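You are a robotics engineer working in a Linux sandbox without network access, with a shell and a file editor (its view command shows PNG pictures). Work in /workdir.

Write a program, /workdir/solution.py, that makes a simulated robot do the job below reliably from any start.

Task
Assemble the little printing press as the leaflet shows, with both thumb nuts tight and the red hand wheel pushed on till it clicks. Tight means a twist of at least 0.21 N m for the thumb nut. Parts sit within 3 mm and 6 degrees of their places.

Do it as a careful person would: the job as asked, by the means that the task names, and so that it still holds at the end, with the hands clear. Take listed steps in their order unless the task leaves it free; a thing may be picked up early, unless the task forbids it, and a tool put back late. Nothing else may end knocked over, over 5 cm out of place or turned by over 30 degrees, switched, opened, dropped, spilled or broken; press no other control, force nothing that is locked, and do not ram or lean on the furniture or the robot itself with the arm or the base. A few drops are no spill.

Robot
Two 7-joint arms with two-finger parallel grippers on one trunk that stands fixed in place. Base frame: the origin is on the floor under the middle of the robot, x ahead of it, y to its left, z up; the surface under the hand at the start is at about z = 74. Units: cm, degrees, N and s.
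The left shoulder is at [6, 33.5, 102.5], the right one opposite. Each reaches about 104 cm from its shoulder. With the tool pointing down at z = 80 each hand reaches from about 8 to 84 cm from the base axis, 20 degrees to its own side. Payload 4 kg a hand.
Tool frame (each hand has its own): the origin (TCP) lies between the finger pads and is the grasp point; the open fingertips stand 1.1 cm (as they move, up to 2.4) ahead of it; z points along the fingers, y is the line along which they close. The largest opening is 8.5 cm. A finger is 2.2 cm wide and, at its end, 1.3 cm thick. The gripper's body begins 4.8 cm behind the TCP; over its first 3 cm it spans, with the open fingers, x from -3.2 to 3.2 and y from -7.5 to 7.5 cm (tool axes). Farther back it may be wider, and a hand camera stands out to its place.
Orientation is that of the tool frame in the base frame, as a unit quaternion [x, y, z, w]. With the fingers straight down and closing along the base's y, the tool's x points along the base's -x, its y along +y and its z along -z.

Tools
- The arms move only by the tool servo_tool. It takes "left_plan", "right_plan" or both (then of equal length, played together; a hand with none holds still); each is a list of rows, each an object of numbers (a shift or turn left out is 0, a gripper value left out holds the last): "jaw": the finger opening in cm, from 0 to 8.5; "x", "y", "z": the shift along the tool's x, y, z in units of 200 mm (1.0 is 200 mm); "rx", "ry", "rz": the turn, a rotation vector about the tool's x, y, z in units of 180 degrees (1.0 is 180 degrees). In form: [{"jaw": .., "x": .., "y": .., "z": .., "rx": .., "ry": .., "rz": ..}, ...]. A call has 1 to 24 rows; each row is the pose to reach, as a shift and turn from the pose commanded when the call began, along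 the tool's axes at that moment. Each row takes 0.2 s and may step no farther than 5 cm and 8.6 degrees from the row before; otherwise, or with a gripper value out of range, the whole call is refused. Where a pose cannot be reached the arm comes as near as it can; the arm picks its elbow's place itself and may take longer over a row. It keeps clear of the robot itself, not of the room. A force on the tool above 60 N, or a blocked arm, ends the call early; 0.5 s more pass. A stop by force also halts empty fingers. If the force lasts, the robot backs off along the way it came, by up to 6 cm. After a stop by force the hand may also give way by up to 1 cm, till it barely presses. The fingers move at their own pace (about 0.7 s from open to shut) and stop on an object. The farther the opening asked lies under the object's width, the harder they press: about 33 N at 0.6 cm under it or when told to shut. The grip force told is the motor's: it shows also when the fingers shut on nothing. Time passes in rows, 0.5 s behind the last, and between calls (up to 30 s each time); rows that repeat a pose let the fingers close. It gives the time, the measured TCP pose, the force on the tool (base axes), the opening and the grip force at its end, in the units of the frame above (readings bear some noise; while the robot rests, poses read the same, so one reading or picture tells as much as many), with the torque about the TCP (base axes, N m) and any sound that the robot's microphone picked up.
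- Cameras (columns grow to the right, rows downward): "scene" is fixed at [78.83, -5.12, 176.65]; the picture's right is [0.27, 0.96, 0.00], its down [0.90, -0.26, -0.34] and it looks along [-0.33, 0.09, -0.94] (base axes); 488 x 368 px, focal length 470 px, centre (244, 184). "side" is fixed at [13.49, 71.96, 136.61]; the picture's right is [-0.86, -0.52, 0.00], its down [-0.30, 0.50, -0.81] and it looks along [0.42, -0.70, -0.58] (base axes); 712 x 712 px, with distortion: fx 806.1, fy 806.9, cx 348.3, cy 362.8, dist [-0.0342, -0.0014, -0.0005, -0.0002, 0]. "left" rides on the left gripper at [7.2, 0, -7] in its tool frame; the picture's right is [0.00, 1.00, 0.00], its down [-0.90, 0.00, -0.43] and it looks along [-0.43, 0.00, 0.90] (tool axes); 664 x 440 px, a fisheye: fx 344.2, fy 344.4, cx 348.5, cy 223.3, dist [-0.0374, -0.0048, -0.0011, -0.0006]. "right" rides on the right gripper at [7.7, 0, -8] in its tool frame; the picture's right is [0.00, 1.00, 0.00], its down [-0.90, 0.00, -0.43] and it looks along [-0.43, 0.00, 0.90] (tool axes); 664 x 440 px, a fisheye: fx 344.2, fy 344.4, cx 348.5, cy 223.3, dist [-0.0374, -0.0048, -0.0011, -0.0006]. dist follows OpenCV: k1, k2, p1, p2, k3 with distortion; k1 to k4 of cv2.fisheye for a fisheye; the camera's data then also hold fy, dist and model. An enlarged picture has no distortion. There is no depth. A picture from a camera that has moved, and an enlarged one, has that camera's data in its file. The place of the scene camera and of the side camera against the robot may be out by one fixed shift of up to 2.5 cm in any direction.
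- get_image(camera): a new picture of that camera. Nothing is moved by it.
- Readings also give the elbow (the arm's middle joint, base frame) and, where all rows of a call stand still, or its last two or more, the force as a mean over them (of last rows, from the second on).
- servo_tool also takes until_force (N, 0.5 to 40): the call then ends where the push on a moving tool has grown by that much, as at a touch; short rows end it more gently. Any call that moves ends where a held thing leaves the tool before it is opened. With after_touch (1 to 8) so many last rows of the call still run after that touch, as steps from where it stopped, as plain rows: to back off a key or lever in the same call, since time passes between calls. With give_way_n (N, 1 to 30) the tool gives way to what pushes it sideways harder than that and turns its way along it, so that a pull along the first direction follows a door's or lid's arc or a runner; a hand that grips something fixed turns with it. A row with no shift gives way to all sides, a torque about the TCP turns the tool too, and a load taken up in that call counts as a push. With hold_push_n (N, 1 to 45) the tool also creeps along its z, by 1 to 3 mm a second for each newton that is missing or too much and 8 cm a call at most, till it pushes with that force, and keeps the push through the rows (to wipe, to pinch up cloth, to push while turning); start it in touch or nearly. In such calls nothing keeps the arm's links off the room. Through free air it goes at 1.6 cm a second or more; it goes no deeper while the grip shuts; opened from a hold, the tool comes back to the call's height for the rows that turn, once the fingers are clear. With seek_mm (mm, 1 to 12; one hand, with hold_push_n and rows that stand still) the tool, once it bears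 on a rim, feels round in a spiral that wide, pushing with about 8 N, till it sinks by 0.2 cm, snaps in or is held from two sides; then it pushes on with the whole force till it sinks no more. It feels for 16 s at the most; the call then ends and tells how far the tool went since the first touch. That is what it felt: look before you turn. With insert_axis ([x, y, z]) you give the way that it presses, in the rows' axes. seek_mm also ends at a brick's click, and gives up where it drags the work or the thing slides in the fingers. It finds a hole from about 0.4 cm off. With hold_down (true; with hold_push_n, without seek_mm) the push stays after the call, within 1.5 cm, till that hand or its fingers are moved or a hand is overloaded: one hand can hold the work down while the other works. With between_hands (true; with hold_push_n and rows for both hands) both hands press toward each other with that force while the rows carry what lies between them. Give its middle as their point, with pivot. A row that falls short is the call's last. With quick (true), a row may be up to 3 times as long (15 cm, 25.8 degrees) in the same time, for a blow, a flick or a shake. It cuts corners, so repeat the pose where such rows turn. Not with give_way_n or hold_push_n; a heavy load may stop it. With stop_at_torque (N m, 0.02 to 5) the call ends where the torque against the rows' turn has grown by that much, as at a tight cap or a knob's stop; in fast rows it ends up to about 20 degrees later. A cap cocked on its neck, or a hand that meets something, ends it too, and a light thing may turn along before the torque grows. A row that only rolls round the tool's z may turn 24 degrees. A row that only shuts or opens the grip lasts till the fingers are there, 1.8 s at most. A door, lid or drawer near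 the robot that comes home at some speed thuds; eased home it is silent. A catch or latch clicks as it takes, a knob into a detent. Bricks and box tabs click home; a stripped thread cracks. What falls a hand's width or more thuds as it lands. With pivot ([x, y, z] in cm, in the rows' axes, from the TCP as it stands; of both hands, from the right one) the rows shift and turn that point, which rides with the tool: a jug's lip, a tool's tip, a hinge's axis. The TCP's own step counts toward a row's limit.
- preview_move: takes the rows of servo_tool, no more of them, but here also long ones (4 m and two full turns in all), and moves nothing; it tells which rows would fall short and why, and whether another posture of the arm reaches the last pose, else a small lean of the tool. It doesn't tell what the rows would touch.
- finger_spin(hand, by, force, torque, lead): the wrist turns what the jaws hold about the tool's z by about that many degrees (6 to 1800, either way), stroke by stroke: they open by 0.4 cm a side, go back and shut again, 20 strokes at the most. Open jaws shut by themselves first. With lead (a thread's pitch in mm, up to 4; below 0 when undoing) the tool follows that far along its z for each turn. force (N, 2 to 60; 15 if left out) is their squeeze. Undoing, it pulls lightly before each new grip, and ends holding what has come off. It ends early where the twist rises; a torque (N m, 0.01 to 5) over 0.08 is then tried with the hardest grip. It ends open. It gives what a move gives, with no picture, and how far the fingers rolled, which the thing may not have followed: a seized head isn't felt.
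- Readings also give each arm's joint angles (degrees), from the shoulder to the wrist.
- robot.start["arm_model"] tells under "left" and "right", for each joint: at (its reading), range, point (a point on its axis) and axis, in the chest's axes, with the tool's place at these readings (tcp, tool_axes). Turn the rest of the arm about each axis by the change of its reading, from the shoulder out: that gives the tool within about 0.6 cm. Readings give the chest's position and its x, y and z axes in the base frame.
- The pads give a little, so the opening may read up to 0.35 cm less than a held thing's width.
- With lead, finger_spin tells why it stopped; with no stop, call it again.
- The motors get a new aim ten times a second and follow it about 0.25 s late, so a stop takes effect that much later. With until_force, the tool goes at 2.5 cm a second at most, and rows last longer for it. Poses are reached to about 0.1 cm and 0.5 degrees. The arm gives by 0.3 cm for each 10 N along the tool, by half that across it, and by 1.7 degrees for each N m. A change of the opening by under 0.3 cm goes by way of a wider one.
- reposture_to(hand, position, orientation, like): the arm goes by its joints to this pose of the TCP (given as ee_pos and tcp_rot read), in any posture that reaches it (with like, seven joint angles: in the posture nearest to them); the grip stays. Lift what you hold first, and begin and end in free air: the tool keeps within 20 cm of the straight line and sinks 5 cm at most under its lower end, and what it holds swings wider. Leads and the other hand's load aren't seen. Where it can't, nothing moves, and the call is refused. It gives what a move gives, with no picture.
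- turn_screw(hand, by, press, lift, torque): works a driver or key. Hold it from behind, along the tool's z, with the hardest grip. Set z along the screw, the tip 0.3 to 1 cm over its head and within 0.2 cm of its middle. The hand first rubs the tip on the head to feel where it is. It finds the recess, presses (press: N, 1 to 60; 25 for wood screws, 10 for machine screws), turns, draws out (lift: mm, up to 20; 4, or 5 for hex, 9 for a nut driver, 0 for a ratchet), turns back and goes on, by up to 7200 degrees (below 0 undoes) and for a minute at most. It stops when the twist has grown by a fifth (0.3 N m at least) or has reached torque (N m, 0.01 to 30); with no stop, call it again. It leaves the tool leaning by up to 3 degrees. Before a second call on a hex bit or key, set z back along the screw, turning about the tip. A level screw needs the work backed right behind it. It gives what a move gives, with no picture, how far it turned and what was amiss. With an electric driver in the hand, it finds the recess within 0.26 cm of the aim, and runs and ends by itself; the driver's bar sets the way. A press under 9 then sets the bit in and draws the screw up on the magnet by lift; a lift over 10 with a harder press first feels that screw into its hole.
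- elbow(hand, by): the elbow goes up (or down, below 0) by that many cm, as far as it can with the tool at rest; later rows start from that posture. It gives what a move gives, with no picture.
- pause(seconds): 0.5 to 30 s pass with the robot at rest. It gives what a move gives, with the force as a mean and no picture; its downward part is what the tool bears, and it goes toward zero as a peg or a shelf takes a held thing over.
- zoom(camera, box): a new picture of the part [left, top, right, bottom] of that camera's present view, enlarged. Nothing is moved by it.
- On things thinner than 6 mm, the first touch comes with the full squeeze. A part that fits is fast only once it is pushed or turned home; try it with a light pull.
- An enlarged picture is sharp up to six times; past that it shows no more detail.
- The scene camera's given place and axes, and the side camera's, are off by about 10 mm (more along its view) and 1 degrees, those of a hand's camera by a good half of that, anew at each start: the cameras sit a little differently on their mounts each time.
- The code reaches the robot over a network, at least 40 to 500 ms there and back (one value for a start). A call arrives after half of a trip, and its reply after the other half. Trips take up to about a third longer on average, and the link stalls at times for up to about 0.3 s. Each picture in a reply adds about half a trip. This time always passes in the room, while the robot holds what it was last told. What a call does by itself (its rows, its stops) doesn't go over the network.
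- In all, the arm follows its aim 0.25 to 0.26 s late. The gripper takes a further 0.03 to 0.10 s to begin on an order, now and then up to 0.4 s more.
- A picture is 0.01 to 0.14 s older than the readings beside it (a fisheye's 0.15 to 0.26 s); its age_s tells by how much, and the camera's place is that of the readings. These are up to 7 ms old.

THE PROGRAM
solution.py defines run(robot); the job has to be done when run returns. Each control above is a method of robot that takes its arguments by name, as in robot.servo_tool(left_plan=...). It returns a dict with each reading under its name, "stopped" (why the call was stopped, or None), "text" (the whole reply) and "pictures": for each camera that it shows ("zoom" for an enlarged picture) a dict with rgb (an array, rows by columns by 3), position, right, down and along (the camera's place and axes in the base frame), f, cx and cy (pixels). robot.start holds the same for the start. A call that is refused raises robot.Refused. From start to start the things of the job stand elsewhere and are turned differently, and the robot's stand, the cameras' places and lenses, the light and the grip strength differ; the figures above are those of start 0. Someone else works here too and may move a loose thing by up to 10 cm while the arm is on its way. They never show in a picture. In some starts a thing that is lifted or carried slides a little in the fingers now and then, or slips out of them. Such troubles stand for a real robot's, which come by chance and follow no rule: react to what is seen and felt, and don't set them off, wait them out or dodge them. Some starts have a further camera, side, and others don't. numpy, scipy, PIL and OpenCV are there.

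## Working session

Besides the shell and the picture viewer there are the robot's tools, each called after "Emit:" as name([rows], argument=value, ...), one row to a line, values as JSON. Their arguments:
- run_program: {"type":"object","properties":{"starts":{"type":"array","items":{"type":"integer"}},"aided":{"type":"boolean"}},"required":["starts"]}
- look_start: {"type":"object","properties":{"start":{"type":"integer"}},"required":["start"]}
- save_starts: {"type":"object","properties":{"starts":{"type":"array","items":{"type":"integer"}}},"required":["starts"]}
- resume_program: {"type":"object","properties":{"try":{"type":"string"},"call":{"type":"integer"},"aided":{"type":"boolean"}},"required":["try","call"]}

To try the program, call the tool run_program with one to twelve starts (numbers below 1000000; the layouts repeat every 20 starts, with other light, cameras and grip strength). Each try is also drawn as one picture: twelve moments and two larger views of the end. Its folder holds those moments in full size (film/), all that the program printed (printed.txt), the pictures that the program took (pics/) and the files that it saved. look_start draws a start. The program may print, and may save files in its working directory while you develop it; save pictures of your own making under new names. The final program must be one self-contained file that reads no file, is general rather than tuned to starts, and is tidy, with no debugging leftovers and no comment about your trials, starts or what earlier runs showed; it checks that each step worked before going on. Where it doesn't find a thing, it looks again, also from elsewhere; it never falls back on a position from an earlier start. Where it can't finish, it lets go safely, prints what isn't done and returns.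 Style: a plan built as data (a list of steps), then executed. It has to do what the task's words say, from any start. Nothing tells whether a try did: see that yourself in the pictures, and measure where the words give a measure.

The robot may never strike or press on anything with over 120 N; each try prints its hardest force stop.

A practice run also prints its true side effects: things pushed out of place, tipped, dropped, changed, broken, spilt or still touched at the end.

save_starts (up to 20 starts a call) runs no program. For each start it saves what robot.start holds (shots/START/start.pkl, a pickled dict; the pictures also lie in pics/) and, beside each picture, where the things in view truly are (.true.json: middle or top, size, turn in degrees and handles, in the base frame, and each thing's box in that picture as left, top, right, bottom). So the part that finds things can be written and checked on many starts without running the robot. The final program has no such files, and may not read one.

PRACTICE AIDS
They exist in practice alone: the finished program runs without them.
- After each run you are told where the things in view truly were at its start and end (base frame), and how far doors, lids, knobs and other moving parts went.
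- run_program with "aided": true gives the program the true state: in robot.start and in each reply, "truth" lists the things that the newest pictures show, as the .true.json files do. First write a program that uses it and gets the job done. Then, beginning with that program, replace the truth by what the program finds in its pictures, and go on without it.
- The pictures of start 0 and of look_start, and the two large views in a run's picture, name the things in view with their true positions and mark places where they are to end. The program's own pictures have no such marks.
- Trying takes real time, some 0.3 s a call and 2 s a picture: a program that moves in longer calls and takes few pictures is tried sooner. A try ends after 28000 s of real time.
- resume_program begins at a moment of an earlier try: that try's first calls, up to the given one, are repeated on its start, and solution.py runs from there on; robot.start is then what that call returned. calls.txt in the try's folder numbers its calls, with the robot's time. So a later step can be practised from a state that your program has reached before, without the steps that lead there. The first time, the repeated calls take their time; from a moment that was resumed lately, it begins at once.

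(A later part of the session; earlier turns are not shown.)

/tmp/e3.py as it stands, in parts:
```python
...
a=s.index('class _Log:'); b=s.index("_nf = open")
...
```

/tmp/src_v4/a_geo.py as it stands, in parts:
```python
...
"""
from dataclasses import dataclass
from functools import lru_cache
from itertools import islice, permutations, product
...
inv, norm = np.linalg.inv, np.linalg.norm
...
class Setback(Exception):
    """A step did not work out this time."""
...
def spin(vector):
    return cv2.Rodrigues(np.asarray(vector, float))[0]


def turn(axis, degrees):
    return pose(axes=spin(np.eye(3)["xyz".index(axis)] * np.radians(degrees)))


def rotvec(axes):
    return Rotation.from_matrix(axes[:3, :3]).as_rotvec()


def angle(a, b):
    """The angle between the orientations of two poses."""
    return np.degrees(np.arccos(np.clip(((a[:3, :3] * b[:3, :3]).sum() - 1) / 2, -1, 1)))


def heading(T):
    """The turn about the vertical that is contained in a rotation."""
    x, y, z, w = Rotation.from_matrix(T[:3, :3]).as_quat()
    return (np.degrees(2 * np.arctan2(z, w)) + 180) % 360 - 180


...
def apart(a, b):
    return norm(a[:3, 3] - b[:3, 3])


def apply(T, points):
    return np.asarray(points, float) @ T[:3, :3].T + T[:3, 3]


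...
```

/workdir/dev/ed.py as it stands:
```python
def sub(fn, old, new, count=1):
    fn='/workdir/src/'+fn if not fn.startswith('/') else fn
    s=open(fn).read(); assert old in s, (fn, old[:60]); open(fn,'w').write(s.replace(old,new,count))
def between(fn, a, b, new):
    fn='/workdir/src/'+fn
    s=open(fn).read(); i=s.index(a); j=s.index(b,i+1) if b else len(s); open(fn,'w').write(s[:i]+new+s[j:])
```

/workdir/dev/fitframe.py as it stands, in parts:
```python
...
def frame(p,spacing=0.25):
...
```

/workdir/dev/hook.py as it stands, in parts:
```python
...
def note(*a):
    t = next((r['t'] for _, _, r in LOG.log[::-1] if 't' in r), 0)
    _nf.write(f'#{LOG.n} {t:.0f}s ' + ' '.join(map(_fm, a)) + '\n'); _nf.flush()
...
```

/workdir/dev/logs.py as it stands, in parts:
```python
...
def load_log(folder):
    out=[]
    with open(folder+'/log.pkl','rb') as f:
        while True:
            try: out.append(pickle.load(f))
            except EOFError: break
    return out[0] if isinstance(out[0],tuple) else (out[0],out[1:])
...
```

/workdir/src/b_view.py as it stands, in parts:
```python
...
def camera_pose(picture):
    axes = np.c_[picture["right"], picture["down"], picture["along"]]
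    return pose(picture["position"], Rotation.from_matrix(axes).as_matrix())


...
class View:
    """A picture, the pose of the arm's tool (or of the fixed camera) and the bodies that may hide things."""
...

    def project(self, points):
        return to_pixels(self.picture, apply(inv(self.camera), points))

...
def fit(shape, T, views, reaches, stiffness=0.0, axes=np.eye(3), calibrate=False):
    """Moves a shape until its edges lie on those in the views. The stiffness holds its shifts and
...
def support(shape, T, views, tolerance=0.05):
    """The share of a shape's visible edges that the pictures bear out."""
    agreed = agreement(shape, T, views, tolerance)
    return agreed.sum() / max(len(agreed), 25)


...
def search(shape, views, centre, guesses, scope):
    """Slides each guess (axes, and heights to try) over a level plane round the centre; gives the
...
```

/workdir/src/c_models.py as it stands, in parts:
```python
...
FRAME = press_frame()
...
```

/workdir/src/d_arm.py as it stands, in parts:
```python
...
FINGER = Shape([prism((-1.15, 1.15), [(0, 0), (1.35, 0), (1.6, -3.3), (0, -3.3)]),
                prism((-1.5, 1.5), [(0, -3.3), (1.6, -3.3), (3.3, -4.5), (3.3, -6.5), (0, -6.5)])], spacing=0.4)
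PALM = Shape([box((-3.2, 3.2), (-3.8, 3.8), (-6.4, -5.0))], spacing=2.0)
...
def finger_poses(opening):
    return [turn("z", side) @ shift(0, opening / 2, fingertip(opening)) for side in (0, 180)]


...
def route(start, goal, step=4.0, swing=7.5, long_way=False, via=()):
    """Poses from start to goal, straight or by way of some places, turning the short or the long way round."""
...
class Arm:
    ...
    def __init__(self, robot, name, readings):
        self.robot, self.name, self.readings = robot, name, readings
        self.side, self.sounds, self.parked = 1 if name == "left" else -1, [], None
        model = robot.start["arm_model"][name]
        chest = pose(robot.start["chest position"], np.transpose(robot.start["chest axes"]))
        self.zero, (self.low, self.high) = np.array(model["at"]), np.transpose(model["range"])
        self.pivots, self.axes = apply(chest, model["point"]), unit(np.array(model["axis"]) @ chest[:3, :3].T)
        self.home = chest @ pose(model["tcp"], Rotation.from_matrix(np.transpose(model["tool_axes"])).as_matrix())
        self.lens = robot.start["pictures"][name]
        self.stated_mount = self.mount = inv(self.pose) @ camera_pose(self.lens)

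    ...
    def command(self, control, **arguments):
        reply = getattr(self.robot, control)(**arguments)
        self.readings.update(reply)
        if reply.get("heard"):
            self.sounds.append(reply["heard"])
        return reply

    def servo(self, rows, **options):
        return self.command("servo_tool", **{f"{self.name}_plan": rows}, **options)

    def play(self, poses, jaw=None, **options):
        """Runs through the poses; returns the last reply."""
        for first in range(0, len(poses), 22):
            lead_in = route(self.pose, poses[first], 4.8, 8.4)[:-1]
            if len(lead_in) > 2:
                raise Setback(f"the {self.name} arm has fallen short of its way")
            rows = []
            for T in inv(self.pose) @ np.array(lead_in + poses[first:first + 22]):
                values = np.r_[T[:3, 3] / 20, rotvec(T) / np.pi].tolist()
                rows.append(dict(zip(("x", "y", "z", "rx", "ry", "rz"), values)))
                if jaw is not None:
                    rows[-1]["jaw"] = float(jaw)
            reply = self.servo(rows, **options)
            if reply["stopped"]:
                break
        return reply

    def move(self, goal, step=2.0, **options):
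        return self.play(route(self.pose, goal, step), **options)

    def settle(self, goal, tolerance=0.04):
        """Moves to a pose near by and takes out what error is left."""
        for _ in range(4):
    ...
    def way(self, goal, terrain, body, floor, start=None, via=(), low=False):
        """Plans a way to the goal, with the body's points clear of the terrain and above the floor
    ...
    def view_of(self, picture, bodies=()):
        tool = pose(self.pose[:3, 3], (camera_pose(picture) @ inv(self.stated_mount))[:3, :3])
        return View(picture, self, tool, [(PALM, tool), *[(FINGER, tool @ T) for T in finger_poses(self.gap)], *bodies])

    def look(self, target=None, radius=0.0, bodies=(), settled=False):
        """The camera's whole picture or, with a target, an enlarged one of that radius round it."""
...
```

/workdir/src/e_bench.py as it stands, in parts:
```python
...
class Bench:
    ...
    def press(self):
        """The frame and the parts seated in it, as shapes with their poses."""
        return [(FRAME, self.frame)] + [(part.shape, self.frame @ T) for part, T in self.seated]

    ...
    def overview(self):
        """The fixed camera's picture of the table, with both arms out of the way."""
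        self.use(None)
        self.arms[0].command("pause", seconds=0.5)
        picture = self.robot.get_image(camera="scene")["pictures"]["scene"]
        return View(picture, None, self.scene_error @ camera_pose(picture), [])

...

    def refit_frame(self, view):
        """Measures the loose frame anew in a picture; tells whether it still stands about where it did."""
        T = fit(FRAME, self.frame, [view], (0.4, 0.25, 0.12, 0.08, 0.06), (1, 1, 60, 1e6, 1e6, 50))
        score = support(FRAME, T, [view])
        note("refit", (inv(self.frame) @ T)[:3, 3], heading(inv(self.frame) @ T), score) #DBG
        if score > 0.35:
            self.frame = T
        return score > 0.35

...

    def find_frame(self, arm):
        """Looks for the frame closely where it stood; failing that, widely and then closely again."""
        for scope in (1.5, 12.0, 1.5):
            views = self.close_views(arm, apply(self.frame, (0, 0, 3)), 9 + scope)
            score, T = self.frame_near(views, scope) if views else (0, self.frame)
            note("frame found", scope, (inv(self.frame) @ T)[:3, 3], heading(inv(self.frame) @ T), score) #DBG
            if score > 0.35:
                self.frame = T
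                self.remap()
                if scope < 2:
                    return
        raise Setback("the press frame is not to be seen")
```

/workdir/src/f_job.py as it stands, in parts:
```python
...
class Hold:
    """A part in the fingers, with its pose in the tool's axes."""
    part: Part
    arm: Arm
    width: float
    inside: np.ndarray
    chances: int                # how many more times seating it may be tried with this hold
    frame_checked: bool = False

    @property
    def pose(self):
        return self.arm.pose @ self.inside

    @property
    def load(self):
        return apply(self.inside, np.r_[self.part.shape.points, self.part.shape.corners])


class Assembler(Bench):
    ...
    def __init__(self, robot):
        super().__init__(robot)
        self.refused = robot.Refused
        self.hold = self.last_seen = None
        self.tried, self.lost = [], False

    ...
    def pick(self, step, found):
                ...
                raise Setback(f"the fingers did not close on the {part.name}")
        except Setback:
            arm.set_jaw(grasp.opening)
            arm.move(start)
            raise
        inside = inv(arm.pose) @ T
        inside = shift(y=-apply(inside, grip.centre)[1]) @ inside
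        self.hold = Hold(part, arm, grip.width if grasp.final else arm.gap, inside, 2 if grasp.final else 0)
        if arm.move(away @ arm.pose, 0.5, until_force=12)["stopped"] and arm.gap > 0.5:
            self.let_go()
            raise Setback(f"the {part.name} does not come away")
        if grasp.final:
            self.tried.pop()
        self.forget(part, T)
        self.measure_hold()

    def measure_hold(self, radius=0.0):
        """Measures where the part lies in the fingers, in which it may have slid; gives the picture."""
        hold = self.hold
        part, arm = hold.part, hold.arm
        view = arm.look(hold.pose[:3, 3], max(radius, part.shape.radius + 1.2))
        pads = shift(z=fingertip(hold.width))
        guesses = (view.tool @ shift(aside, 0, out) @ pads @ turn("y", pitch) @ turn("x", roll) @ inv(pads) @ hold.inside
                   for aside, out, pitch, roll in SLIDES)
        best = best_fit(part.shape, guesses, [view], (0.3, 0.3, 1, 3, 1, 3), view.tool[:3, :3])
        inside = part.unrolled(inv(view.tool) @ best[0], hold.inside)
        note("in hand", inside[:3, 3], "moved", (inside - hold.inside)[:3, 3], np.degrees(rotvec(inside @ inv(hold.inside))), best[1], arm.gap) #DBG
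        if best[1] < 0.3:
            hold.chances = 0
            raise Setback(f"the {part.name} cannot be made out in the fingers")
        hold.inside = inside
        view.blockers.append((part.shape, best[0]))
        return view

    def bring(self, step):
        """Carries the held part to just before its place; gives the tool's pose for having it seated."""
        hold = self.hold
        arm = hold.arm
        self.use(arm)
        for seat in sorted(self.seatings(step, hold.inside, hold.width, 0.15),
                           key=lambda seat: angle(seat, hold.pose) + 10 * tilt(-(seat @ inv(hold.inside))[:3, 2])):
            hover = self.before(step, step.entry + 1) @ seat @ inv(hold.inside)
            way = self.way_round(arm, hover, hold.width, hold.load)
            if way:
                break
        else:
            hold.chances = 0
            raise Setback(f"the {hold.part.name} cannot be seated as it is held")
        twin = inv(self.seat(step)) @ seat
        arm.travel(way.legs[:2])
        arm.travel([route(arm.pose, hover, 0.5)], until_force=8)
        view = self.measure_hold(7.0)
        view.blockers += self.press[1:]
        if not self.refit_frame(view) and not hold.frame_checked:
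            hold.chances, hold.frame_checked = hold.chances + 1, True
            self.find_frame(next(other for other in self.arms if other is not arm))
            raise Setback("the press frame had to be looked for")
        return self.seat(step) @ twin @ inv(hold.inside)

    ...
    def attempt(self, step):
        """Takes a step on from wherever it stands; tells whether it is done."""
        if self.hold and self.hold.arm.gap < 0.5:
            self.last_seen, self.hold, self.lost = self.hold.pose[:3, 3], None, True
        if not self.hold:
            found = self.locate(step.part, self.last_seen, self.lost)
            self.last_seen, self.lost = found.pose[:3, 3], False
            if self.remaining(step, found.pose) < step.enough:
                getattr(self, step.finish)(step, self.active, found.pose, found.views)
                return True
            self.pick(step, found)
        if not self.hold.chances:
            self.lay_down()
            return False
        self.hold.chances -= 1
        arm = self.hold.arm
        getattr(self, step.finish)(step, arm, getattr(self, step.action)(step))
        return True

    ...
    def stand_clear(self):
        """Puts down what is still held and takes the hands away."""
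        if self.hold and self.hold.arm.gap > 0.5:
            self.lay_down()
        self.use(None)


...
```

View /tmp/m.png

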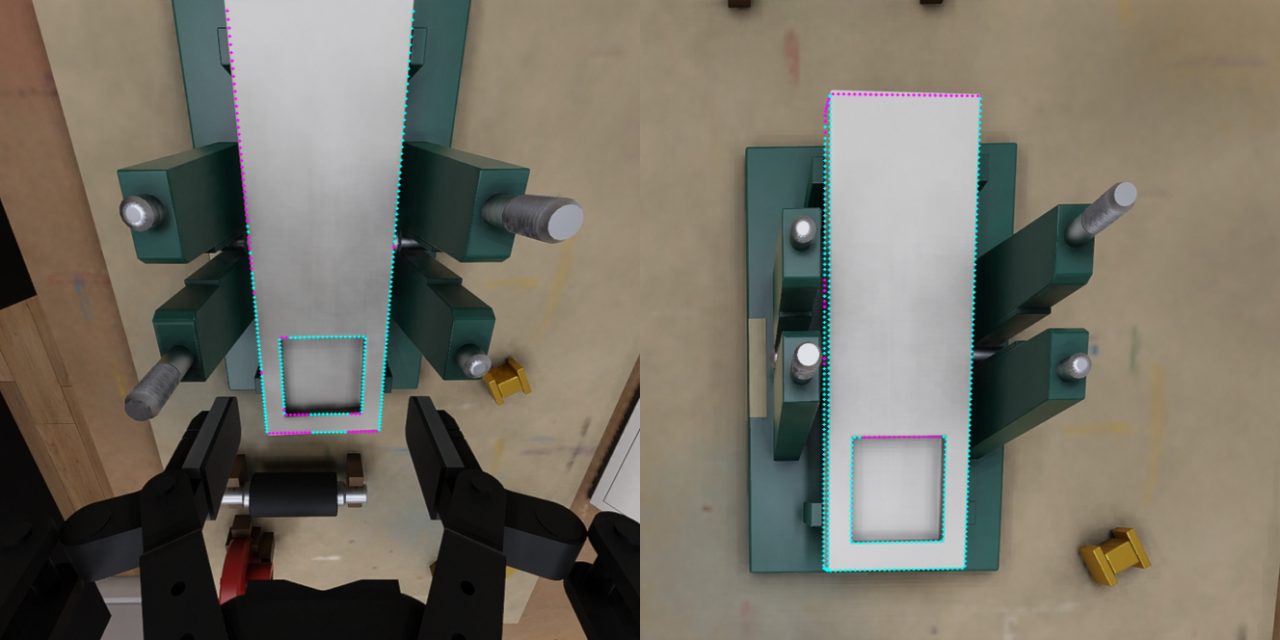

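```bash
cd /workdir; cat > /tmp/t2.py <<'EOF'
exec(open('/workdir/dev/logs.py').read())
np.set_printoptions(precision=3,suppress=True,linewidth=200)
def P(r,h): return pose(r[h+'_ee_pos'],Rotation.from_quat(r[h+'_tcp_rot']).as_matrix())
for run,lo,hi in (('017_start211',134,143),('017_start211',176,184),('017_start209',125,134),('017_start203',450,458),('017_start202',292,300)):
    st,log=load_log('runs/'+run); rd=dict(st); print(run)
    for n,(name,kw,r) in enumerate(log,1):
        if lo<=n<=hi and name=='servo_tool':
            h='left' if 'left_plan' in kw else 'right'; row=kw[h+'_plan'][-1]; A=P(rd,h); Bp=P(r,h)
            want=A[:3,:3]@np.array([row.get(k,0) for k in 'xyz'])*20; wr=A[:3,:3]@np.array([row.get('r'+k,0) for k in 'xyz'])*180
            print(n,len(kw[h+'_plan']),'want',want,'got',(Bp-A)[:3,3],'rot want',wr,'got',np.degrees(rotvec(Bp@inv(A))),r['stopped'] and r['stopped'][:30])
        elif lo<=n<=hi and name=='pause':
            print(n,'pause',[(P(r,h)-P(rd,h))[:3,3] for h in ('left','right')])
        rd.update(r)
EOF
python /tmp/t2.py
```

```text
017_start211
135 1 want [ 0.009 -0.079 -0.629] got [ 0.07 -0.01 -0.72] rot want [-0.427 -0.13  -0.191] got [-0.405  0.082 -0.079] None
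136 1 want [-0.061 -0.069  0.091] got [-0.06 -0.13  0.09] rot want [-0.023 -0.212 -0.111] got [-0. -0.  0.] None
137 1 want [-0.001  0.061 -0.449] got [-0.07  0.12 -0.49] rot want [-0.023 -0.212 -0.111] got [-0.001 -0.486 -0.001] None
138 1 want [ 0.069 -0.059  0.041] got [ 0.06 -0.17 -0.02] rot want [-0.021  0.274 -0.11 ] got [-0.     0.001 -0.486] None
139 1 want [0.009 0.111 0.061] got [0.17 0.05 0.18] rot want [-0.02   0.273  0.376] got [0.327 0.484 0.487] None
140 1 want [-0.161  0.061 -0.119] got [-0.26  0.1  -0.03] rot want [-0.347 -0.211 -0.11 ] got [-0.568 -0.242  0.001] None
141 15 want [ 0.099 -0.039 -1.139] got [-0.01 -0.08 -0.38] rot want [ 0.221  0.03  -0.111] got [0. 0. 0.] stopped in row 8 (left hand): 
142 10 want [ 0.109  0.041 -0.759] got [-0.11  0.07 -0.02] rot want [ 0.221  0.03  -0.111] got [ 0.162  0.162 -0.   ] stopped in row 6 (left hand): 
143 3 want [0. 0. 0.] got [ 0.2   0.   -0.33] rot want [0. 0. 0.] got [ 0.158 -1.459 -0.488] stopped in row 3 (left hand): 
017_start211
176 1 want [-0.015 -0.034 -0.343] got [-0.05  0.04 -0.4 ] rot want [ 1.834 -0.295  0.423] got [ 1.693 -0.088  0.67 ] None
177 1 want [ 0.035 -0.074  0.057] got [ 0.04 -0.13 -0.01] rot want [ 0.142 -0.202 -0.25 ] got [ 0.408 -0.242 -0.079] None
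178 1 want [-0.005  0.056  0.067] got [0.05 0.04 0.  ] rot want [-0.265  0.041 -0.171] got [-0.486  0.164 -0.086] None
179 1 want [-0.055  0.016 -0.383] got [-0.12  0.09 -0.31] rot want [ 0.221 -0.124 -0.085] got [ 0.493 -0.317 -0.484] None
180 1 want [ 0.065 -0.074 -0.073] got [ 0.06 -0.07 -0.09] rot want [-0.272  0.193  0.399] got [-0.575  0.234  0.562] None
181 1 want [ 0.005 -0.004  0.017] got [0.1 0.  0. ] rot want [ 0.302 -0.04  -0.164] got [ 0.567 -0.24  -0.076] None
182 1 want [-0.095 -0.004  0.017] got [-0.16 -0.07  0.  ] rot want [-0.265  0.201 -0.087] got [-0.57   0.24   0.157] None
183 14 want [ 0.065  0.066 -1.083] got [-0.03  0.04 -0.75] rot want [ 0.304 -0.04  -0.245] got [ 0.412  0.088 -0.479] stopped in row 14 (left hand):
184 1 want [0. 0. 0.] got [-0.11  0.04  0.02] rot want [0. 0. 0.] got [ 0. -0. -0.] None
017_start209
125 1 want [-0.128 -0.022 -0.297] got [-0.18 -0.11 -0.32] rot want [-0.236 -0.033  0.219] got [-0.081  0.081  0.486] None
126 1 want [0.052 0.088 0.023] got [0.08 0.18 0.03] rot want [-0.154 -0.114 -0.267] got [-0.486 -0.162 -0.244] None
127 1 want [-0.028 -0.092 -0.007] got [-0.06 -0.06 -0.19] rot want [ 0.332  0.047 -0.023] got [ 0.567  0.242 -0.081] None
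128 1 want [ 0.032 -0.032  0.183] got [ 0.14 -0.02  0.28] rot want [-0.236 -0.195  0.057] got [-0.568 -0.242 -0.   ] None
129 1 want [-0.108 -0.012 -0.547] got [-0.06  0.03 -0.69] rot want [0.332 0.048 0.058] got [ 0.486 -0.325  0.002] None
130 1 want [-0.048 -0.042  0.143] got [-0.09 -0.05  0.17] rot want [-0.154  0.372  0.057] got [-0.404  0.568 -0.002] None
131 1 want [ 0.042  0.008 -0.027] got [ 0.02 -0.04  0.02] rot want [ 0.251 -0.195  0.058] got [ 0.648 -0.325  0.001] None
132 1 want [ 0.022  0.048 -0.047] got [ 0.06  0.08 -0.04] rot want [-0.397  0.129  0.057] got [-0.325  0.324  0.324] None
133 14 want [-0.038 -0.032 -1.057] got [-0.11 -0.15 -0.67] rot want [-0.073 -0.195 -0.267] got [ 0.243 -0.081 -0.162] stopped in row 14 (left hand):
134 1 want [0. 0. 0.] got [-0.07  0.11  0.  ] rot want [0. 0. 0.] got [-0.405 -0.243 -0.001] None
017_start203
451 1 want [-0.15  -0.077 -0.252] got [-0.13 -0.02 -0.29] rot want [0.146 0.124 0.595] got [0.    0.002 0.458] None
452 1 want [-0.02  -0.057 -0.412] got [-0.01 -0.11 -0.31] rot want [0.146 0.123 0.137] got [-0.115  0.46   0.457] None
453 1 want [-0.01   0.053 -0.102] got [-0.03 -0.01 -0.17] rot want [ 0.261 -0.336 -0.32 ] got [ 0.572 -0.344 -0.459] None
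454 1 want [0.02  0.063 0.068] got [0.05 0.21 0.03] rot want [-0.312  0.008  0.138] got [-0.458 -0.115  0.115] None
455 1 want [-0.03  -0.147  0.038] got [-0.07 -0.29  0.08] rot want [0.146 0.123 0.022] got [-0.    -0.    -0.115] None
456 14 want [ 0.04   0.143 -2.092] got [ 0.04  0.21 -2.06] rot want [0.146 0.123 0.137] got [0.344 0.116 0.458] None
457 15 want [-0.    -0.067 -1.132] got [ 0.04 -0.02 -0.74] rot want [-0.198  0.007 -0.321] got [-0.115 -0.001 -0.458] stopped in row 14 (right hand)
458 1 want [0. 0. 0.] got [ 0.01 -0.12  0.  ] rot want [0. 0. 0.] got [-0.  0.  0.] None
017_start202
293 1 want [ 0.064  0.03  -0.211] got [ 0.11  0.03 -0.15] rot want [ 1.356  0.25  -0.148] got [ 1.376  0.087 -0.329] None
294 1 want [-0.046  0.    -0.511] got [-0.14  0.1  -0.57] rot want [-0.02   0.161  0.183] got [-0.242  0.399  0.492] None
295 1 want [ 0.094 -0.1    0.059] got [ 0.07 -0.11  0.16] rot want [ 0.222 -0.238 -0.31 ] got [ 0.242 -0.399 -0.492] None
296 1 want [ 0.024  0.01  -0.101] got [ 0.01  0.   -0.19] rot want [-0.02   0.161  0.183] got [ 0.  0. -0.] None
297 1 want [0.014 0.01  0.089] got [0.13 0.07 0.07] rot want [-0.02   0.161  0.183] got [0.325 0.804 0.495] None
298 8 want [-0.116 -0.06  -1.181] got [-0.14 -0.1  -1.16] rot want [-0.344 -0.644 -0.311] got [-0.325 -0.804 -0.495] None
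299 15 want [ 0.024  0.04  -1.121] got [ 0.07  0.05 -0.74] rot want [-0.02   0.161  0.183] got [ 0.  0. -0.] stopped in row 15 (right hand)
300 1 want [0. 0. 0.] got [ 0.    0.   -0.01] rot want [0. 0. 0.] got [ 0.  0. -0.] None
```

```bash
cd /workdir; cat > /tmp/t3.py <<'EOF'
exec(open('/workdir/dev/logs.py').read())
np.set_printoptions(precision=3,suppress=True,linewidth=200)
def P(r,h): return pose(r[h+'_ee_pos'],Rotation.from_quat(r[h+'_tcp_rot']).as_matrix())
for run in ('017_start211','017_start202'):
    st,log=load_log('runs/'+run); rd=dict(st); print(run); aim={h:P(rd,h) for h in ('left','right')}; E=[]; since={'left':0,'right':0}
    for n,(name,kw,r) in enumerate(log,1):
        if name=='servo_tool':
            h='left' if 'left_plan' in kw else 'right'; row=kw[h+'_plan'][-1]
            aim[h]=aim[h]@pose(np.array([row.get(k,0) for k in 'xyz'])*20,spin(np.array([row.get('r'+k,0) for k in 'xyz'])*np.pi))
            if r['stopped'] or 'hold_push_n' in kw: aim[h]=P(r,h); since[h]=0
            else:
                since[h]+=1
                e=np.r_[(P(r,h)-aim[h])[:3,3],np.degrees(rotvec(P(r,h)@inv(aim[h])))]; E.append(e)
                if run.endswith('211') and 104<n<190: print(n,h,since[h],len(kw[h+'_plan']),e, r[h+'_joint angles'])
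        elif name=='reposture_to':
            h=kw['hand']; aim[h]=pose(kw['position'],Rotation.from_quat(kw['orientation']).as_matrix()); since[h]=0
        elif name=='finger_spin': aim[kw['hand']]=P(r,kw['hand'])
        rd.update(r)
    E=np.array(E); print(np.median(E,0),1.48*np.median(abs(E),0),E.std(0))
EOF
python /tmp/t3.py
```

```text
017_start211
108 left 1 8 [-0.136 -0.121 -0.149  0.113  0.23   0.017] [-8.1, 17.3, -5.7, 118.9, 2.2, 26.6, 1.1]
112 left 2 4 [ 0.096 -0.076  0.004  0.113  0.038  0.017] [1.4, 38.3, -4.2, 74.0, 2.8, 68.5, -5.8]
116 left 3 12 [-0.018  0.005 -0.056 -0.063  0.128 -0.028] [8.4, 43.7, 18.5, 83.7, -15.7, 55.2, -75.5]
117 left 4 2 [ 0.071  0.045 -0.011 -0.239  0.218 -0.316] [8.0, 46.1, 17.8, 84.5, -16.5, 52.0, -74.8]
118 left 5 1 [ 0.065  0.099 -0.106  0.071 -0.017 -0.118] [8.5, 46.0, 18.2, 85.1, -16.4, 51.3, -75.5]
119 left 6 1 [ 0.11   0.052 -0.081 -0.186 -0.008  0.08 ] [8.2, 46.1, 18.0, 84.7, -16.6, 51.8, -75.3]
120 left 7 1 [ 0.144 -0.014 -0.077  0.124 -0.081 -0.208] [8.6, 46.0, 18.1, 84.9, -16.3, 51.4, -75.3]
121 left 8 1 [ 0.139  0.019 -0.052 -0.134 -0.072 -0.01 ] [8.1, 46.0, 17.9, 84.8, -16.6, 51.8, -75.2]
124 left 9 6 [-0.052  0.02   0.044  0.064 -0.112  0.218] [8.3, 48.2, 17.5, 86.3, -17.3, 47.9, -74.8]
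125 left 10 6 [ 0.044 -0.113 -0.06   0.181 -0.071 -0.04 ] [8.1, 49.9, 17.1, 85.9, -17.6, 46.8, -74.4]
126 left 11 1 [ 0.054 -0.103  0.02   0.262  0.172 -0.04 ] [8.1, 49.9, 17.1, 85.6, -17.5, 47.2, -74.5]
127 left 12 6 [ 0.023  0.063  0.12  -0.143  0.092 -0.04 ] [8.2, 47.0, 17.9, 84.7, -16.7, 51.0, -74.7]
130 left 13 1 [-0.045 -0.026  0.168 -0.143  0.092 -0.04 ] [8.4, 46.2, 18.1, 84.6, -16.5, 51.9, -75.0]
131 left 14 8 [ 0.038  0.057 -0.144 -0.061 -0.021 -0.07 ] [43.4, 29.1, 20.1, 98.2, -11.1, 55.4, -109.0]
132 left 15 15 [ 0.035  0.108  0.103 -0.14  -0.134 -0.098] [41.8, 35.5, 18.0, 103.0, -14.3, 44.4, -106.4]
135 left 16 1 [ 0.107  0.156  0.033 -0.118  0.078  0.013] [41.1, 36.2, 17.4, 103.2, -15.0, 43.3, -105.6]
136 left 17 1 [ 0.108  0.096  0.032 -0.095  0.29   0.124] [41.3, 36.1, 17.5, 103.2, -15.0, 43.5, -105.8]
137 left 18 1 [ 0.036  0.154 -0.009 -0.075  0.016  0.234] [41.3, 36.3, 17.4, 104.2, -15.2, 41.9, -105.6]
138 left 19 1 [ 0.027  0.044 -0.07  -0.055 -0.257 -0.143] [41.4, 36.5, 17.3, 103.8, -15.0, 42.1, -105.4]
139 left 20 1 [ 0.188 -0.016  0.049  0.292 -0.045 -0.033] [41.4, 36.7, 17.6, 103.0, -15.0, 43.3, -105.8]
140 left 21 1 [ 0.089  0.024  0.139  0.071 -0.075  0.078] [41.0, 36.2, 17.2, 104.0, -15.4, 42.3, -105.3]
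144 left 1 1 [-0.01   0.01   0.    -0.081 -0.081 -0.001] [42.0, 36.6, 17.7, 105.3, -15.5, 39.6, -105.1]
145 left 2 3 [-0.145 -0.068  0.021 -0.081 -0.081 -0.001] [43.2, 33.4, 19.1, 104.1, -14.1, 44.0, -106.4]
148 left 3 7 [-0.014 -0.048  0.051 -0.001 -0.162 -0.   ] [45.7, 18.5, 23.4, 71.5, -6.6, 90.4, -112.9]
152 left 1 8 [ 0.012 -0.208 -0.08  -0.001  0.002  0.017] [-6.5, 17.6, 2.9, 131.0, -13.7, 14.6, 21.8]
156 left 2 3 [ 0.095  0.063  0.259  0.462  0.045 -0.078] [19.2, 23.4, 12.0, 112.2, -5.7, 40.3, -4.0]
157 left 3 1 [ 0.064 -0.013  0.135  0.113 -0.027  0.022] [18.8, 23.7, 11.5, 112.9, -6.6, 39.1, -3.6]
161 left 4 6 [-0.045 -0.03  -0.009  0.055 -0.045  0.007] [0.0, 31.8, -1.2, 105.6, -1.6, 43.3, 38.0]
162 left 5 2 [-0.011 -0.071 -0.022 -0.002 -0.064 -0.009] [0.0, 34.7, -1.3, 106.6, -1.6, 39.4, 38.0]
165 left 6 6 [-0.064  0.132 -0.043  0.136 -0.072 -0.039] [0.4, 37.7, -1.0, 108.1, -1.2, 34.7, 37.7]
166 left 7 5 [-0.032  0.037  0.106 -0.013  0.14  -0.072] [0.1, 39.1, -1.4, 108.2, -1.5, 33.4, 37.9]
167 left 8 1 [-0.042  0.027  0.106 -0.013  0.14  -0.072] [0.2, 39.1, -1.4, 108.2, -1.5, 33.4, 37.9]
168 left 9 6 [ 0.046 -0.013  0.056 -0.159  0.066 -0.179] [0.2, 35.7, -1.5, 107.0, -1.4, 37.9, 37.6]
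171 left 10 1 [ 0.017 -0.012  0.052 -0.159  0.068 -0.07 ] [0.1, 34.8, -1.6, 106.8, -1.4, 39.1, 37.5]
172 left 11 18 [ 0.062 -0.059  0.078 -0.105 -0.065 -0.127] [63.1, 42.0, 36.9, 90.6, -28.1, 55.7, -107.3]
173 left 12 3 [ 0.103 -0.082  0.125  0.031 -0.279 -0.345] [62.8, 42.9, 36.4, 91.3, -28.7, 54.2, -106.8]
176 left 13 1 [ 0.089  0.002  0.089 -0.192  0.004 -0.096] [63.8, 43.9, 37.2, 90.5, -27.8, 55.0, -108.5]
177 left 14 1 [ 0.095 -0.054  0.022  0.073 -0.037  0.075] [64.2, 44.2, 37.5, 90.0, -27.5, 55.3, -109.1]
178 left 15 1 [ 0.15  -0.069 -0.045 -0.148  0.087  0.16 ] [63.7, 44.1, 37.1, 90.2, -27.9, 55.2, -108.6]
179 left 16 1 [ 0.085  0.004  0.028  0.124 -0.106 -0.239] [64.1, 44.3, 37.2, 90.6, -27.6, 54.5, -108.5]
180 left 17 1 [ 0.08   0.008  0.011 -0.178 -0.066 -0.075] [63.7, 44.3, 36.9, 90.6, -28.1, 54.4, -108.4]
181 left 18 1 [ 0.175  0.013 -0.006  0.087 -0.267  0.012] [64.0, 44.6, 37.2, 90.2, -27.7, 54.7, -108.8]
182 left 19 1 [ 0.111 -0.053 -0.023 -0.217 -0.227  0.257] [63.7, 44.3, 36.9, 90.6, -28.1, 54.4, -108.5]
184 left 1 1 [-0.11  0.04  0.02  0.   -0.   -0.  ] [63.8, 44.9, 36.6, 91.0, -28.2, 53.6, -108.2]
185 left 2 3 [-0.035  0.012  0.083 -0.081 -0.081 -0.003] [64.6, 42.4, 37.9, 89.3, -26.3, 57.5, -109.6]
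188 left 3 7 [-0.096  0.063  0.123 -0.081 -0.083  0.078] [62.4, 31.1, 41.8, 56.2, -17.9, 98.4, -117.7]
[-0.013 -0.014 -0.015 -0.056 -0.019 -0.   ] [0.102 0.085 0.108 0.187 0.166 0.179] [0.123 0.097 0.116 0.19  0.164 0.208]
017_start202
[ 0.004  0.006 -0.009  0.    -0.002 -0.007] [0.08  0.065 0.071 0.165 0.175 0.184] [0.101 0.07  0.616 0.171 0.165 0.203]
```

```bash
cd /workdir; cat > /tmp/t4.py <<'EOF'
import re,glob,numpy as np
for d in sorted(glob.glob('runs/01[0-47]_start*')):
    try: L=[l for l in open(d+'/notes.txt').read().split('\n') if l.startswith('#')]
    except: continue
    F=None;step='';shut=None
    for i,l in enumerate(L):
        m=re.search(r'calibrated \w+ \[(.*?)\]',l)
        if m: F=np.array(m[1].split(),float)
        if ' STEP ' in l: step=l.split('STEP')[1]
        if ' shut ' in l: shut=l.split()[:2]
        if 'SETBACK' in l and 'left the tool' in l:
            p=re.search(r'\[\[(.*?)\]\]',l); p=np.array(p[1].split(),float)-F if p else None
            land=next((re.findall(r'\[(.*?)\]',k)[1] for k in L[i:] if 'examined' in k and float(re.search(r'\] \S+ \S+ (\S+) (left|right)',k)[1])>0.6),None) 
            print(d[5:],step[:26],'calls after shut',int(l.split()[0][1:])-int(shut[0][1:]),'at',None if p is None else p.round(0),'landed',None if land is None else (np.array(land.split(),float)-F).round(0))
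EOF
python /tmp/t4.py 2>&1 | cut -c1-150
```

```text
Traceback (most recent call last):
  File "/tmp/t4.py", line 13, in <module>
    land=next((re.findall(r'\[(.*?)\]',k)[1] for k in L[i:] if 'examined' in k and float(re.search(r'\] \S+ \S+ (\S+) (left|right)',k)[1])>0.6),None)
  File "/tmp/t4.py", line 13, in <genexpr>
    land=next((re.findall(r'\[(.*?)\]',k)[1] for k in L[i:] if 'examined' in k and float(re.search(r'\] \S+ \S+ (\S+) (left|right)',k)[1])>0.6),None)
                                                                                         ~~~~~~~~~~~~~~~~~~~~~~~~~~~~~~~~~~~~~~~~~~~~~^^^
TypeError: 'NoneType' object is not subscriptable
```

```bash
cd /workdir; sed -i "s/if 'examined' in k and float(re.search(r'\\\\] \\\\S+ \\\\S+ (\\\\S+) (left|right)',k)\[1\])>0.6)/if 'examined' in k and (q:=re.search(r'(\\\\S+) (left|right) \\\\[',k)) and float(q[1])>0.6)/" /tmp/t4.py; python /tmp/t4.py 2>&1 | cut -c1-150
```

```text
011_start120  slide the near bearing in calls after shut 5 at None landed None
011_start120  screw the near thumb nut  calls after shut 4 at None landed None
011_start124  screw the far thumb nut t calls after shut 3 at None landed None
011_start129  screw the far thumb nut t calls after shut 4 at None landed None
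012_start140  set the top plate on the  calls after shut 4 at [ 13. -27.  16.] landed None
012_start142  slide the near bearing in calls after shut 5 at [-4. -4. 17.] landed None
012_start142  slide the near bearing in calls after shut 5 at [ -4. -17.  11.] landed None
012_start143  set the top plate on the  calls after shut 4 at [  4. -31.  16.] landed None
012_start146  set the fern block in the calls after shut 4 at [-6. 26. 16.] landed None
012_start150  lay the bed on the steel  calls after shut 4 at [17. 27. 17.] landed None
012_start150  set the fern block in the calls after shut 5 at [-2.  8. 17.] landed None
012_start151  set the fern block in the calls after shut 5 at [ 1.  1. 17.] landed None
012_start154  set the top plate on the  calls after shut 1 at [ 14. -12.   5.] landed None
013_start170  lay the bed on the steel  calls after shut 4 at [10. 26. 16.] landed [12. 22.  0.]
014_start181  slide the far bearing in calls after shut 5 at [ 7.  0. 17.] landed [ 8. -2.  1.]
014_start181  slide the far bearing in calls after shut 5 at [14.  2.  5.] landed [14.  5.  1.]
014_start183  set the fern block in the calls after shut 5 at [ 8. 17. 11.] landed [ 8. 19.  1.]
014_start183  set the top plate on the  calls after shut 4 at [  4. -31.  16.] landed [  4. -31.   0.]
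014_start184  slide the far bearing in calls after shut 5 at [  5. -21.  17.] landed [  3. -25.   1.]
014_start184  screw the far thumb nut t calls after shut 5 at [12. 17. 20.] landed [12. 13.  1.]
014_start185  slide the far bearing in calls after shut 5 at [ -0. -23.  17.] landed [ 10. -31.   1.]
014_start185  slide the far bearing in calls after shut 5 at [ 9. -6. 17.] landed [ 10. -19.   1.]
014_start185  screw the near thumb nut  calls after shut 5 at [12. 18. 16.] landed [16. 19.  1.]
014_start186  screw the far thumb nut t calls after shut 6 at [ 6.  1. 17.] landed [-6. 34.  1.]
014_start186  screw the near thumb nut  calls after shut 5 at [ -3. -16.  11.] landed [ -4. -12.   1.]
014_start188  slide the far bearing in calls after shut 5 at [ 12. -15.  10.] landed [ 15. -20.   1.]
014_start189  slide the far bearing in calls after shut 5 at [10. -2. 17.] landed [10. -2.  1.]
014_start189  slide the far bearing in calls after shut 5 at [11. -8. 17.] landed [12. -8.  1.]
014_start189  screw the far thumb nut t calls after shut 4 at [  2. -30.   6.] landed [  3. -27.   1.]
017_start203  set the fern block in the calls after shut 5 at [ 9. -1. 10.] landed [ 8. 15.  1.]
017_start203  set the top plate on the  calls after shut 5 at [  7. -22.   7.] landed [  6. -23.   2.]
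017_start204  slide the far bearing in calls after shut 4 at [  7. -18.   7.] landed [  5. -22.   1.]
017_start210  lay the bed on the steel  calls after shut 5 at [10. 26.  6.] landed [13. 22.  0.]
```

```bash
cd /workdir; cp -r src dev/src_v5; cat > /tmp/e1.py <<'EOF'
exec(open('/workdir/dev/ed.py').read())
sub('a_geo.py','''def apply(T, points):''','''def between(a, b, share):
    """The pose at this share of the way from one pose to another."""
    return pose(a[:3, 3] + share * (b - a)[:3, 3], spin(share * rotvec(b @ inv(a))) @ a[:3, :3])


def apply(T, points):''')
sub('d_arm.py','''        self.side, self.sounds, self.parked = 1 if name == "left" else -1, [], None
''','''        self.side, self.sounds = 1 if name == "left" else -1, []
        self.parked = self.steadied = None
''')
sub('d_arm.py','''        self.readings.update(reply)
        if reply.get("heard"):''','''        self.readings.update(reply)
        if control != "pause":
            self.steadied = None
        if reply.get("heard"):''')
between('d_arm.py','    def play(self','    def move(self','''    def play(self, poses, jaw=None, **options):
        """Runs through the poses; returns the last reply. Short moves count from the tool's steadied
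        pose, so that the scatter of one move is not carried into the next."""
        for batch in (poses[first:first + 22] for first in range(0, len(poses), 22)):
            origin = self.pose if self.steadied is None else self.steadied
            lead_in = route(origin, batch[0], 4.8, 8.4)[:-1]
            if len(lead_in) > 2:
                raise Setback(f"the {self.name} arm has fallen short of its way")
            rows = []
            for T in inv(origin) @ np.array(lead_in + batch):
                values = np.r_[T[:3, 3] / 20, rotvec(T) / np.pi].tolist()
                rows.append(dict(zip(("x", "y", "z", "rx", "ry", "rz"), values)))
                if jaw is not None:
                    rows[-1]["jaw"] = float(jaw)
            reply = self.servo(rows, **options)
            if reply["stopped"]:
                break
            if apart(origin, batch[-1]) < 3 and apart(self.pose, batch[-1]) < 0.3 and angle(self.pose, batch[-1]) < 1.2:
                self.steadied = between(batch[-1], self.pose, 0.4)
        return reply

''')

# frame refit with several views
sub('e_bench.py','''    def refit_frame(self, view):
        """Measures the loose frame anew in a picture; tells whether it still stands about where it did."""
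        T = fit(FRAME, self.frame, [view], (0.4, 0.25, 0.12, 0.08, 0.06), (1, 1, 60, 1e6, 1e6, 50))
        score = support(FRAME, T, [view])''','''    def refit_frame(self, views):
        """Measures the loose frame anew in pictures; tells whether it still stands about where it did."""
        for view in views:
            view.blockers = [(shape, T) for shape, T in view.blockers if shape is not FRAME]
        T = fit(FRAME, self.frame, views, (0.4, 0.25, 0.12, 0.08, 0.06), (1, 1, 60, 1e6, 1e6, 50))
        score = support(FRAME, T, views)''')
sub('f_job.py','self.refit_frame(view)','self.refit_frame([view])')
EOF
python /tmp/e1.py; grep -n "blockers" src/*.py | cut -c1-160
```

```text
src/b_view.py:31:    def __init__(self, picture, arm, tool, blockers):
src/b_view.py:32:        self.picture, self.arm, self.tool, self.blockers = picture, arm, tool, blockers
src/b_view.py:58:        for shape, T in self.blockers:
src/b_view.py:217:        """Which cells a picture shows, leaving out the silhouettes of its blockers and of the bodies."""
src/b_view.py:219:        for shape, T in view.blockers + list(bodies):
src/e_bench.py:234:                    view.blockers.append((part.shape, T))
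src/e_bench.py:284:            view.blockers.append((part.shape, T))
src/e_bench.py:289:            view.blockers = [(shape, T) for shape, T in view.blockers if shape is not FRAME]
src/e_bench.py:299:        hands = [[(shape, T) for shape, T in view.blockers if shape in (PALM, FINGER)] for view in views]
src/e_bench.py:304:                view.blockers = hand + [(part.shape, T @ seat) for part, seat in self.seated]
src/f_job.py:239:        view.blockers.append((part.shape, best[0]))
src/f_job.py:260:        view.blockers += self.press[1:]
```

```bash
cd /workdir; cat > /tmp/e2.py <<'EOF'
exec(open('/workdir/dev/ed.py').read())
sub('a_geo.py','from dataclasses import dataclass\n','from copy import copy\nfrom dataclasses import dataclass, replace\n')
sub('b_view.py','''    def __init__(self, picture, arm, tool, blockers):
        self.picture, self.arm, self.tool, self.blockers = picture, arm, tool, blockers
''','''    def __init__(self, picture, arm, tool, hand=(), bodies=()):
        self.picture, self.arm, self.tool = picture, arm, tool
        self.hand, self.blockers = hand, [*hand, *bodies]
''')
sub('b_view.py','''    def project(self, points):''','''    def among(self, bodies):
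        """The same view, with only the hand and these bodies in the way."""
        view = copy(self)
        view.blockers = [*self.hand, *bodies]
        return view

    def project(self, points):''')
sub('d_arm.py','''        return View(picture, self, tool, [(PALM, tool), *[(FINGER, tool @ T) for T in finger_poses(self.gap)], *bodies])''',
'''        hand = [(PALM, tool), *[(FINGER, tool @ T) for T in finger_poses(self.gap)]]
        return View(picture, self, tool, hand, bodies)''')
sub('e_bench.py','self.scene_error @ camera_pose(picture), [])','self.scene_error @ camera_pose(picture))')
between('e_bench.py','    def refit_frame','    def find_frame','''    def refit_frame(self, views, part, at):
        """Measures the loose frame anew in pictures that also show a part at some pose; tells whether
        it still stands about where it did."""
        views = [view.among([*self.press[1:], (part.shape, at)]) for view in views]
        T = fit(FRAME, self.frame, views, (0.4, 0.25, 0.12, 0.08, 0.06), (1, 1, 60, 1e6, 1e6, 50))
        score = support(FRAME, T, views)
        note("refit", (inv(self.frame) @ T)[:3, 3], heading(inv(self.frame) @ T), score) #DBG
        if score > 0.35:
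            self.frame = T
        return score > 0.35

    def frame_near(self, views, scope):
        """How well the frame's best pose within the scope of where it stood is borne out, and that pose."""
        guesses = [((self.frame @ turn("z", yaw))[:3, :3], [self.frame[2, 3]]) for yaw in np.linspace(-4, 4, 31) * scope]
        fits = []
        for T in [self.frame] + search(FRAME, views, apply(self.frame, (0, 0, 1)), guesses, scope)[:4]:
            views = [view.among([(part.shape, T @ seat) for part, seat in self.seated]) for view in views]
            T = fit(FRAME, T, views, (0.6, 0.4, 0.25, 0.12, 0.08), (0, 0, 1e4, 1e7, 1e7, 0))
            fits.append((support(FRAME, T, views, 0.08 + 0.005 * scope), T))
        return max(fits, key=lambda pair: pair[0])

''')
sub('f_job.py','''        hold.inside = inside
        view.blockers.append((part.shape, best[0]))
        return view''','''        hold.inside = inside
        return view''')
sub('f_job.py','''        view = arm.look(hold.pose[:3, 3], max(radius, part.shape.radius + 1.2))
''','''        view = arm.look(hold.pose[:3, 3], max(radius, part.shape.radius + 1.2))
        if hold.lost:
            raise Setback(f"the {part.name} has slipped out of the fingers")
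''')
sub('f_job.py','''    @property
    def load(self):''','''    @property
    def lost(self):
        return self.arm.gap < 0.5

    @property
    def load(self):''')
sub('f_job.py','''        view = self.measure_hold(7.0)
        view.blockers += self.press[1:]
        if not self.refit_frame([view]) and not hold.frame_checked:''','''        view = self.measure_hold(7.0)
        if not self.refit_frame([view], hold.part, hold.pose) and not hold.frame_checked:''')
sub('f_job.py','if self.hold and self.hold.arm.gap < 0.5:','if self.hold and self.hold.lost:')
sub('f_job.py','if self.hold and self.hold.arm.gap > 0.5:','if self.hold and not self.hold.lost:')
sub('f_job.py','["stopped"] and arm.gap > 0.5:','["stopped"] and not self.hold.lost:')
EOF
python /tmp/e2.py; sed -n '/def pick/,/def measure_hold/p' src/f_job.py | head -5
```

```text
    def pick(self, step, found):
        """Takes a part up and measures it in the fingers."""
        way, grasp = next(self.approaches(step, found), (None, None))
        if not way or sum(apart(tool, found.pose) < found.part.shape.radius + 2 for tool in self.tried) > 2:
            self.tried.clear()
```

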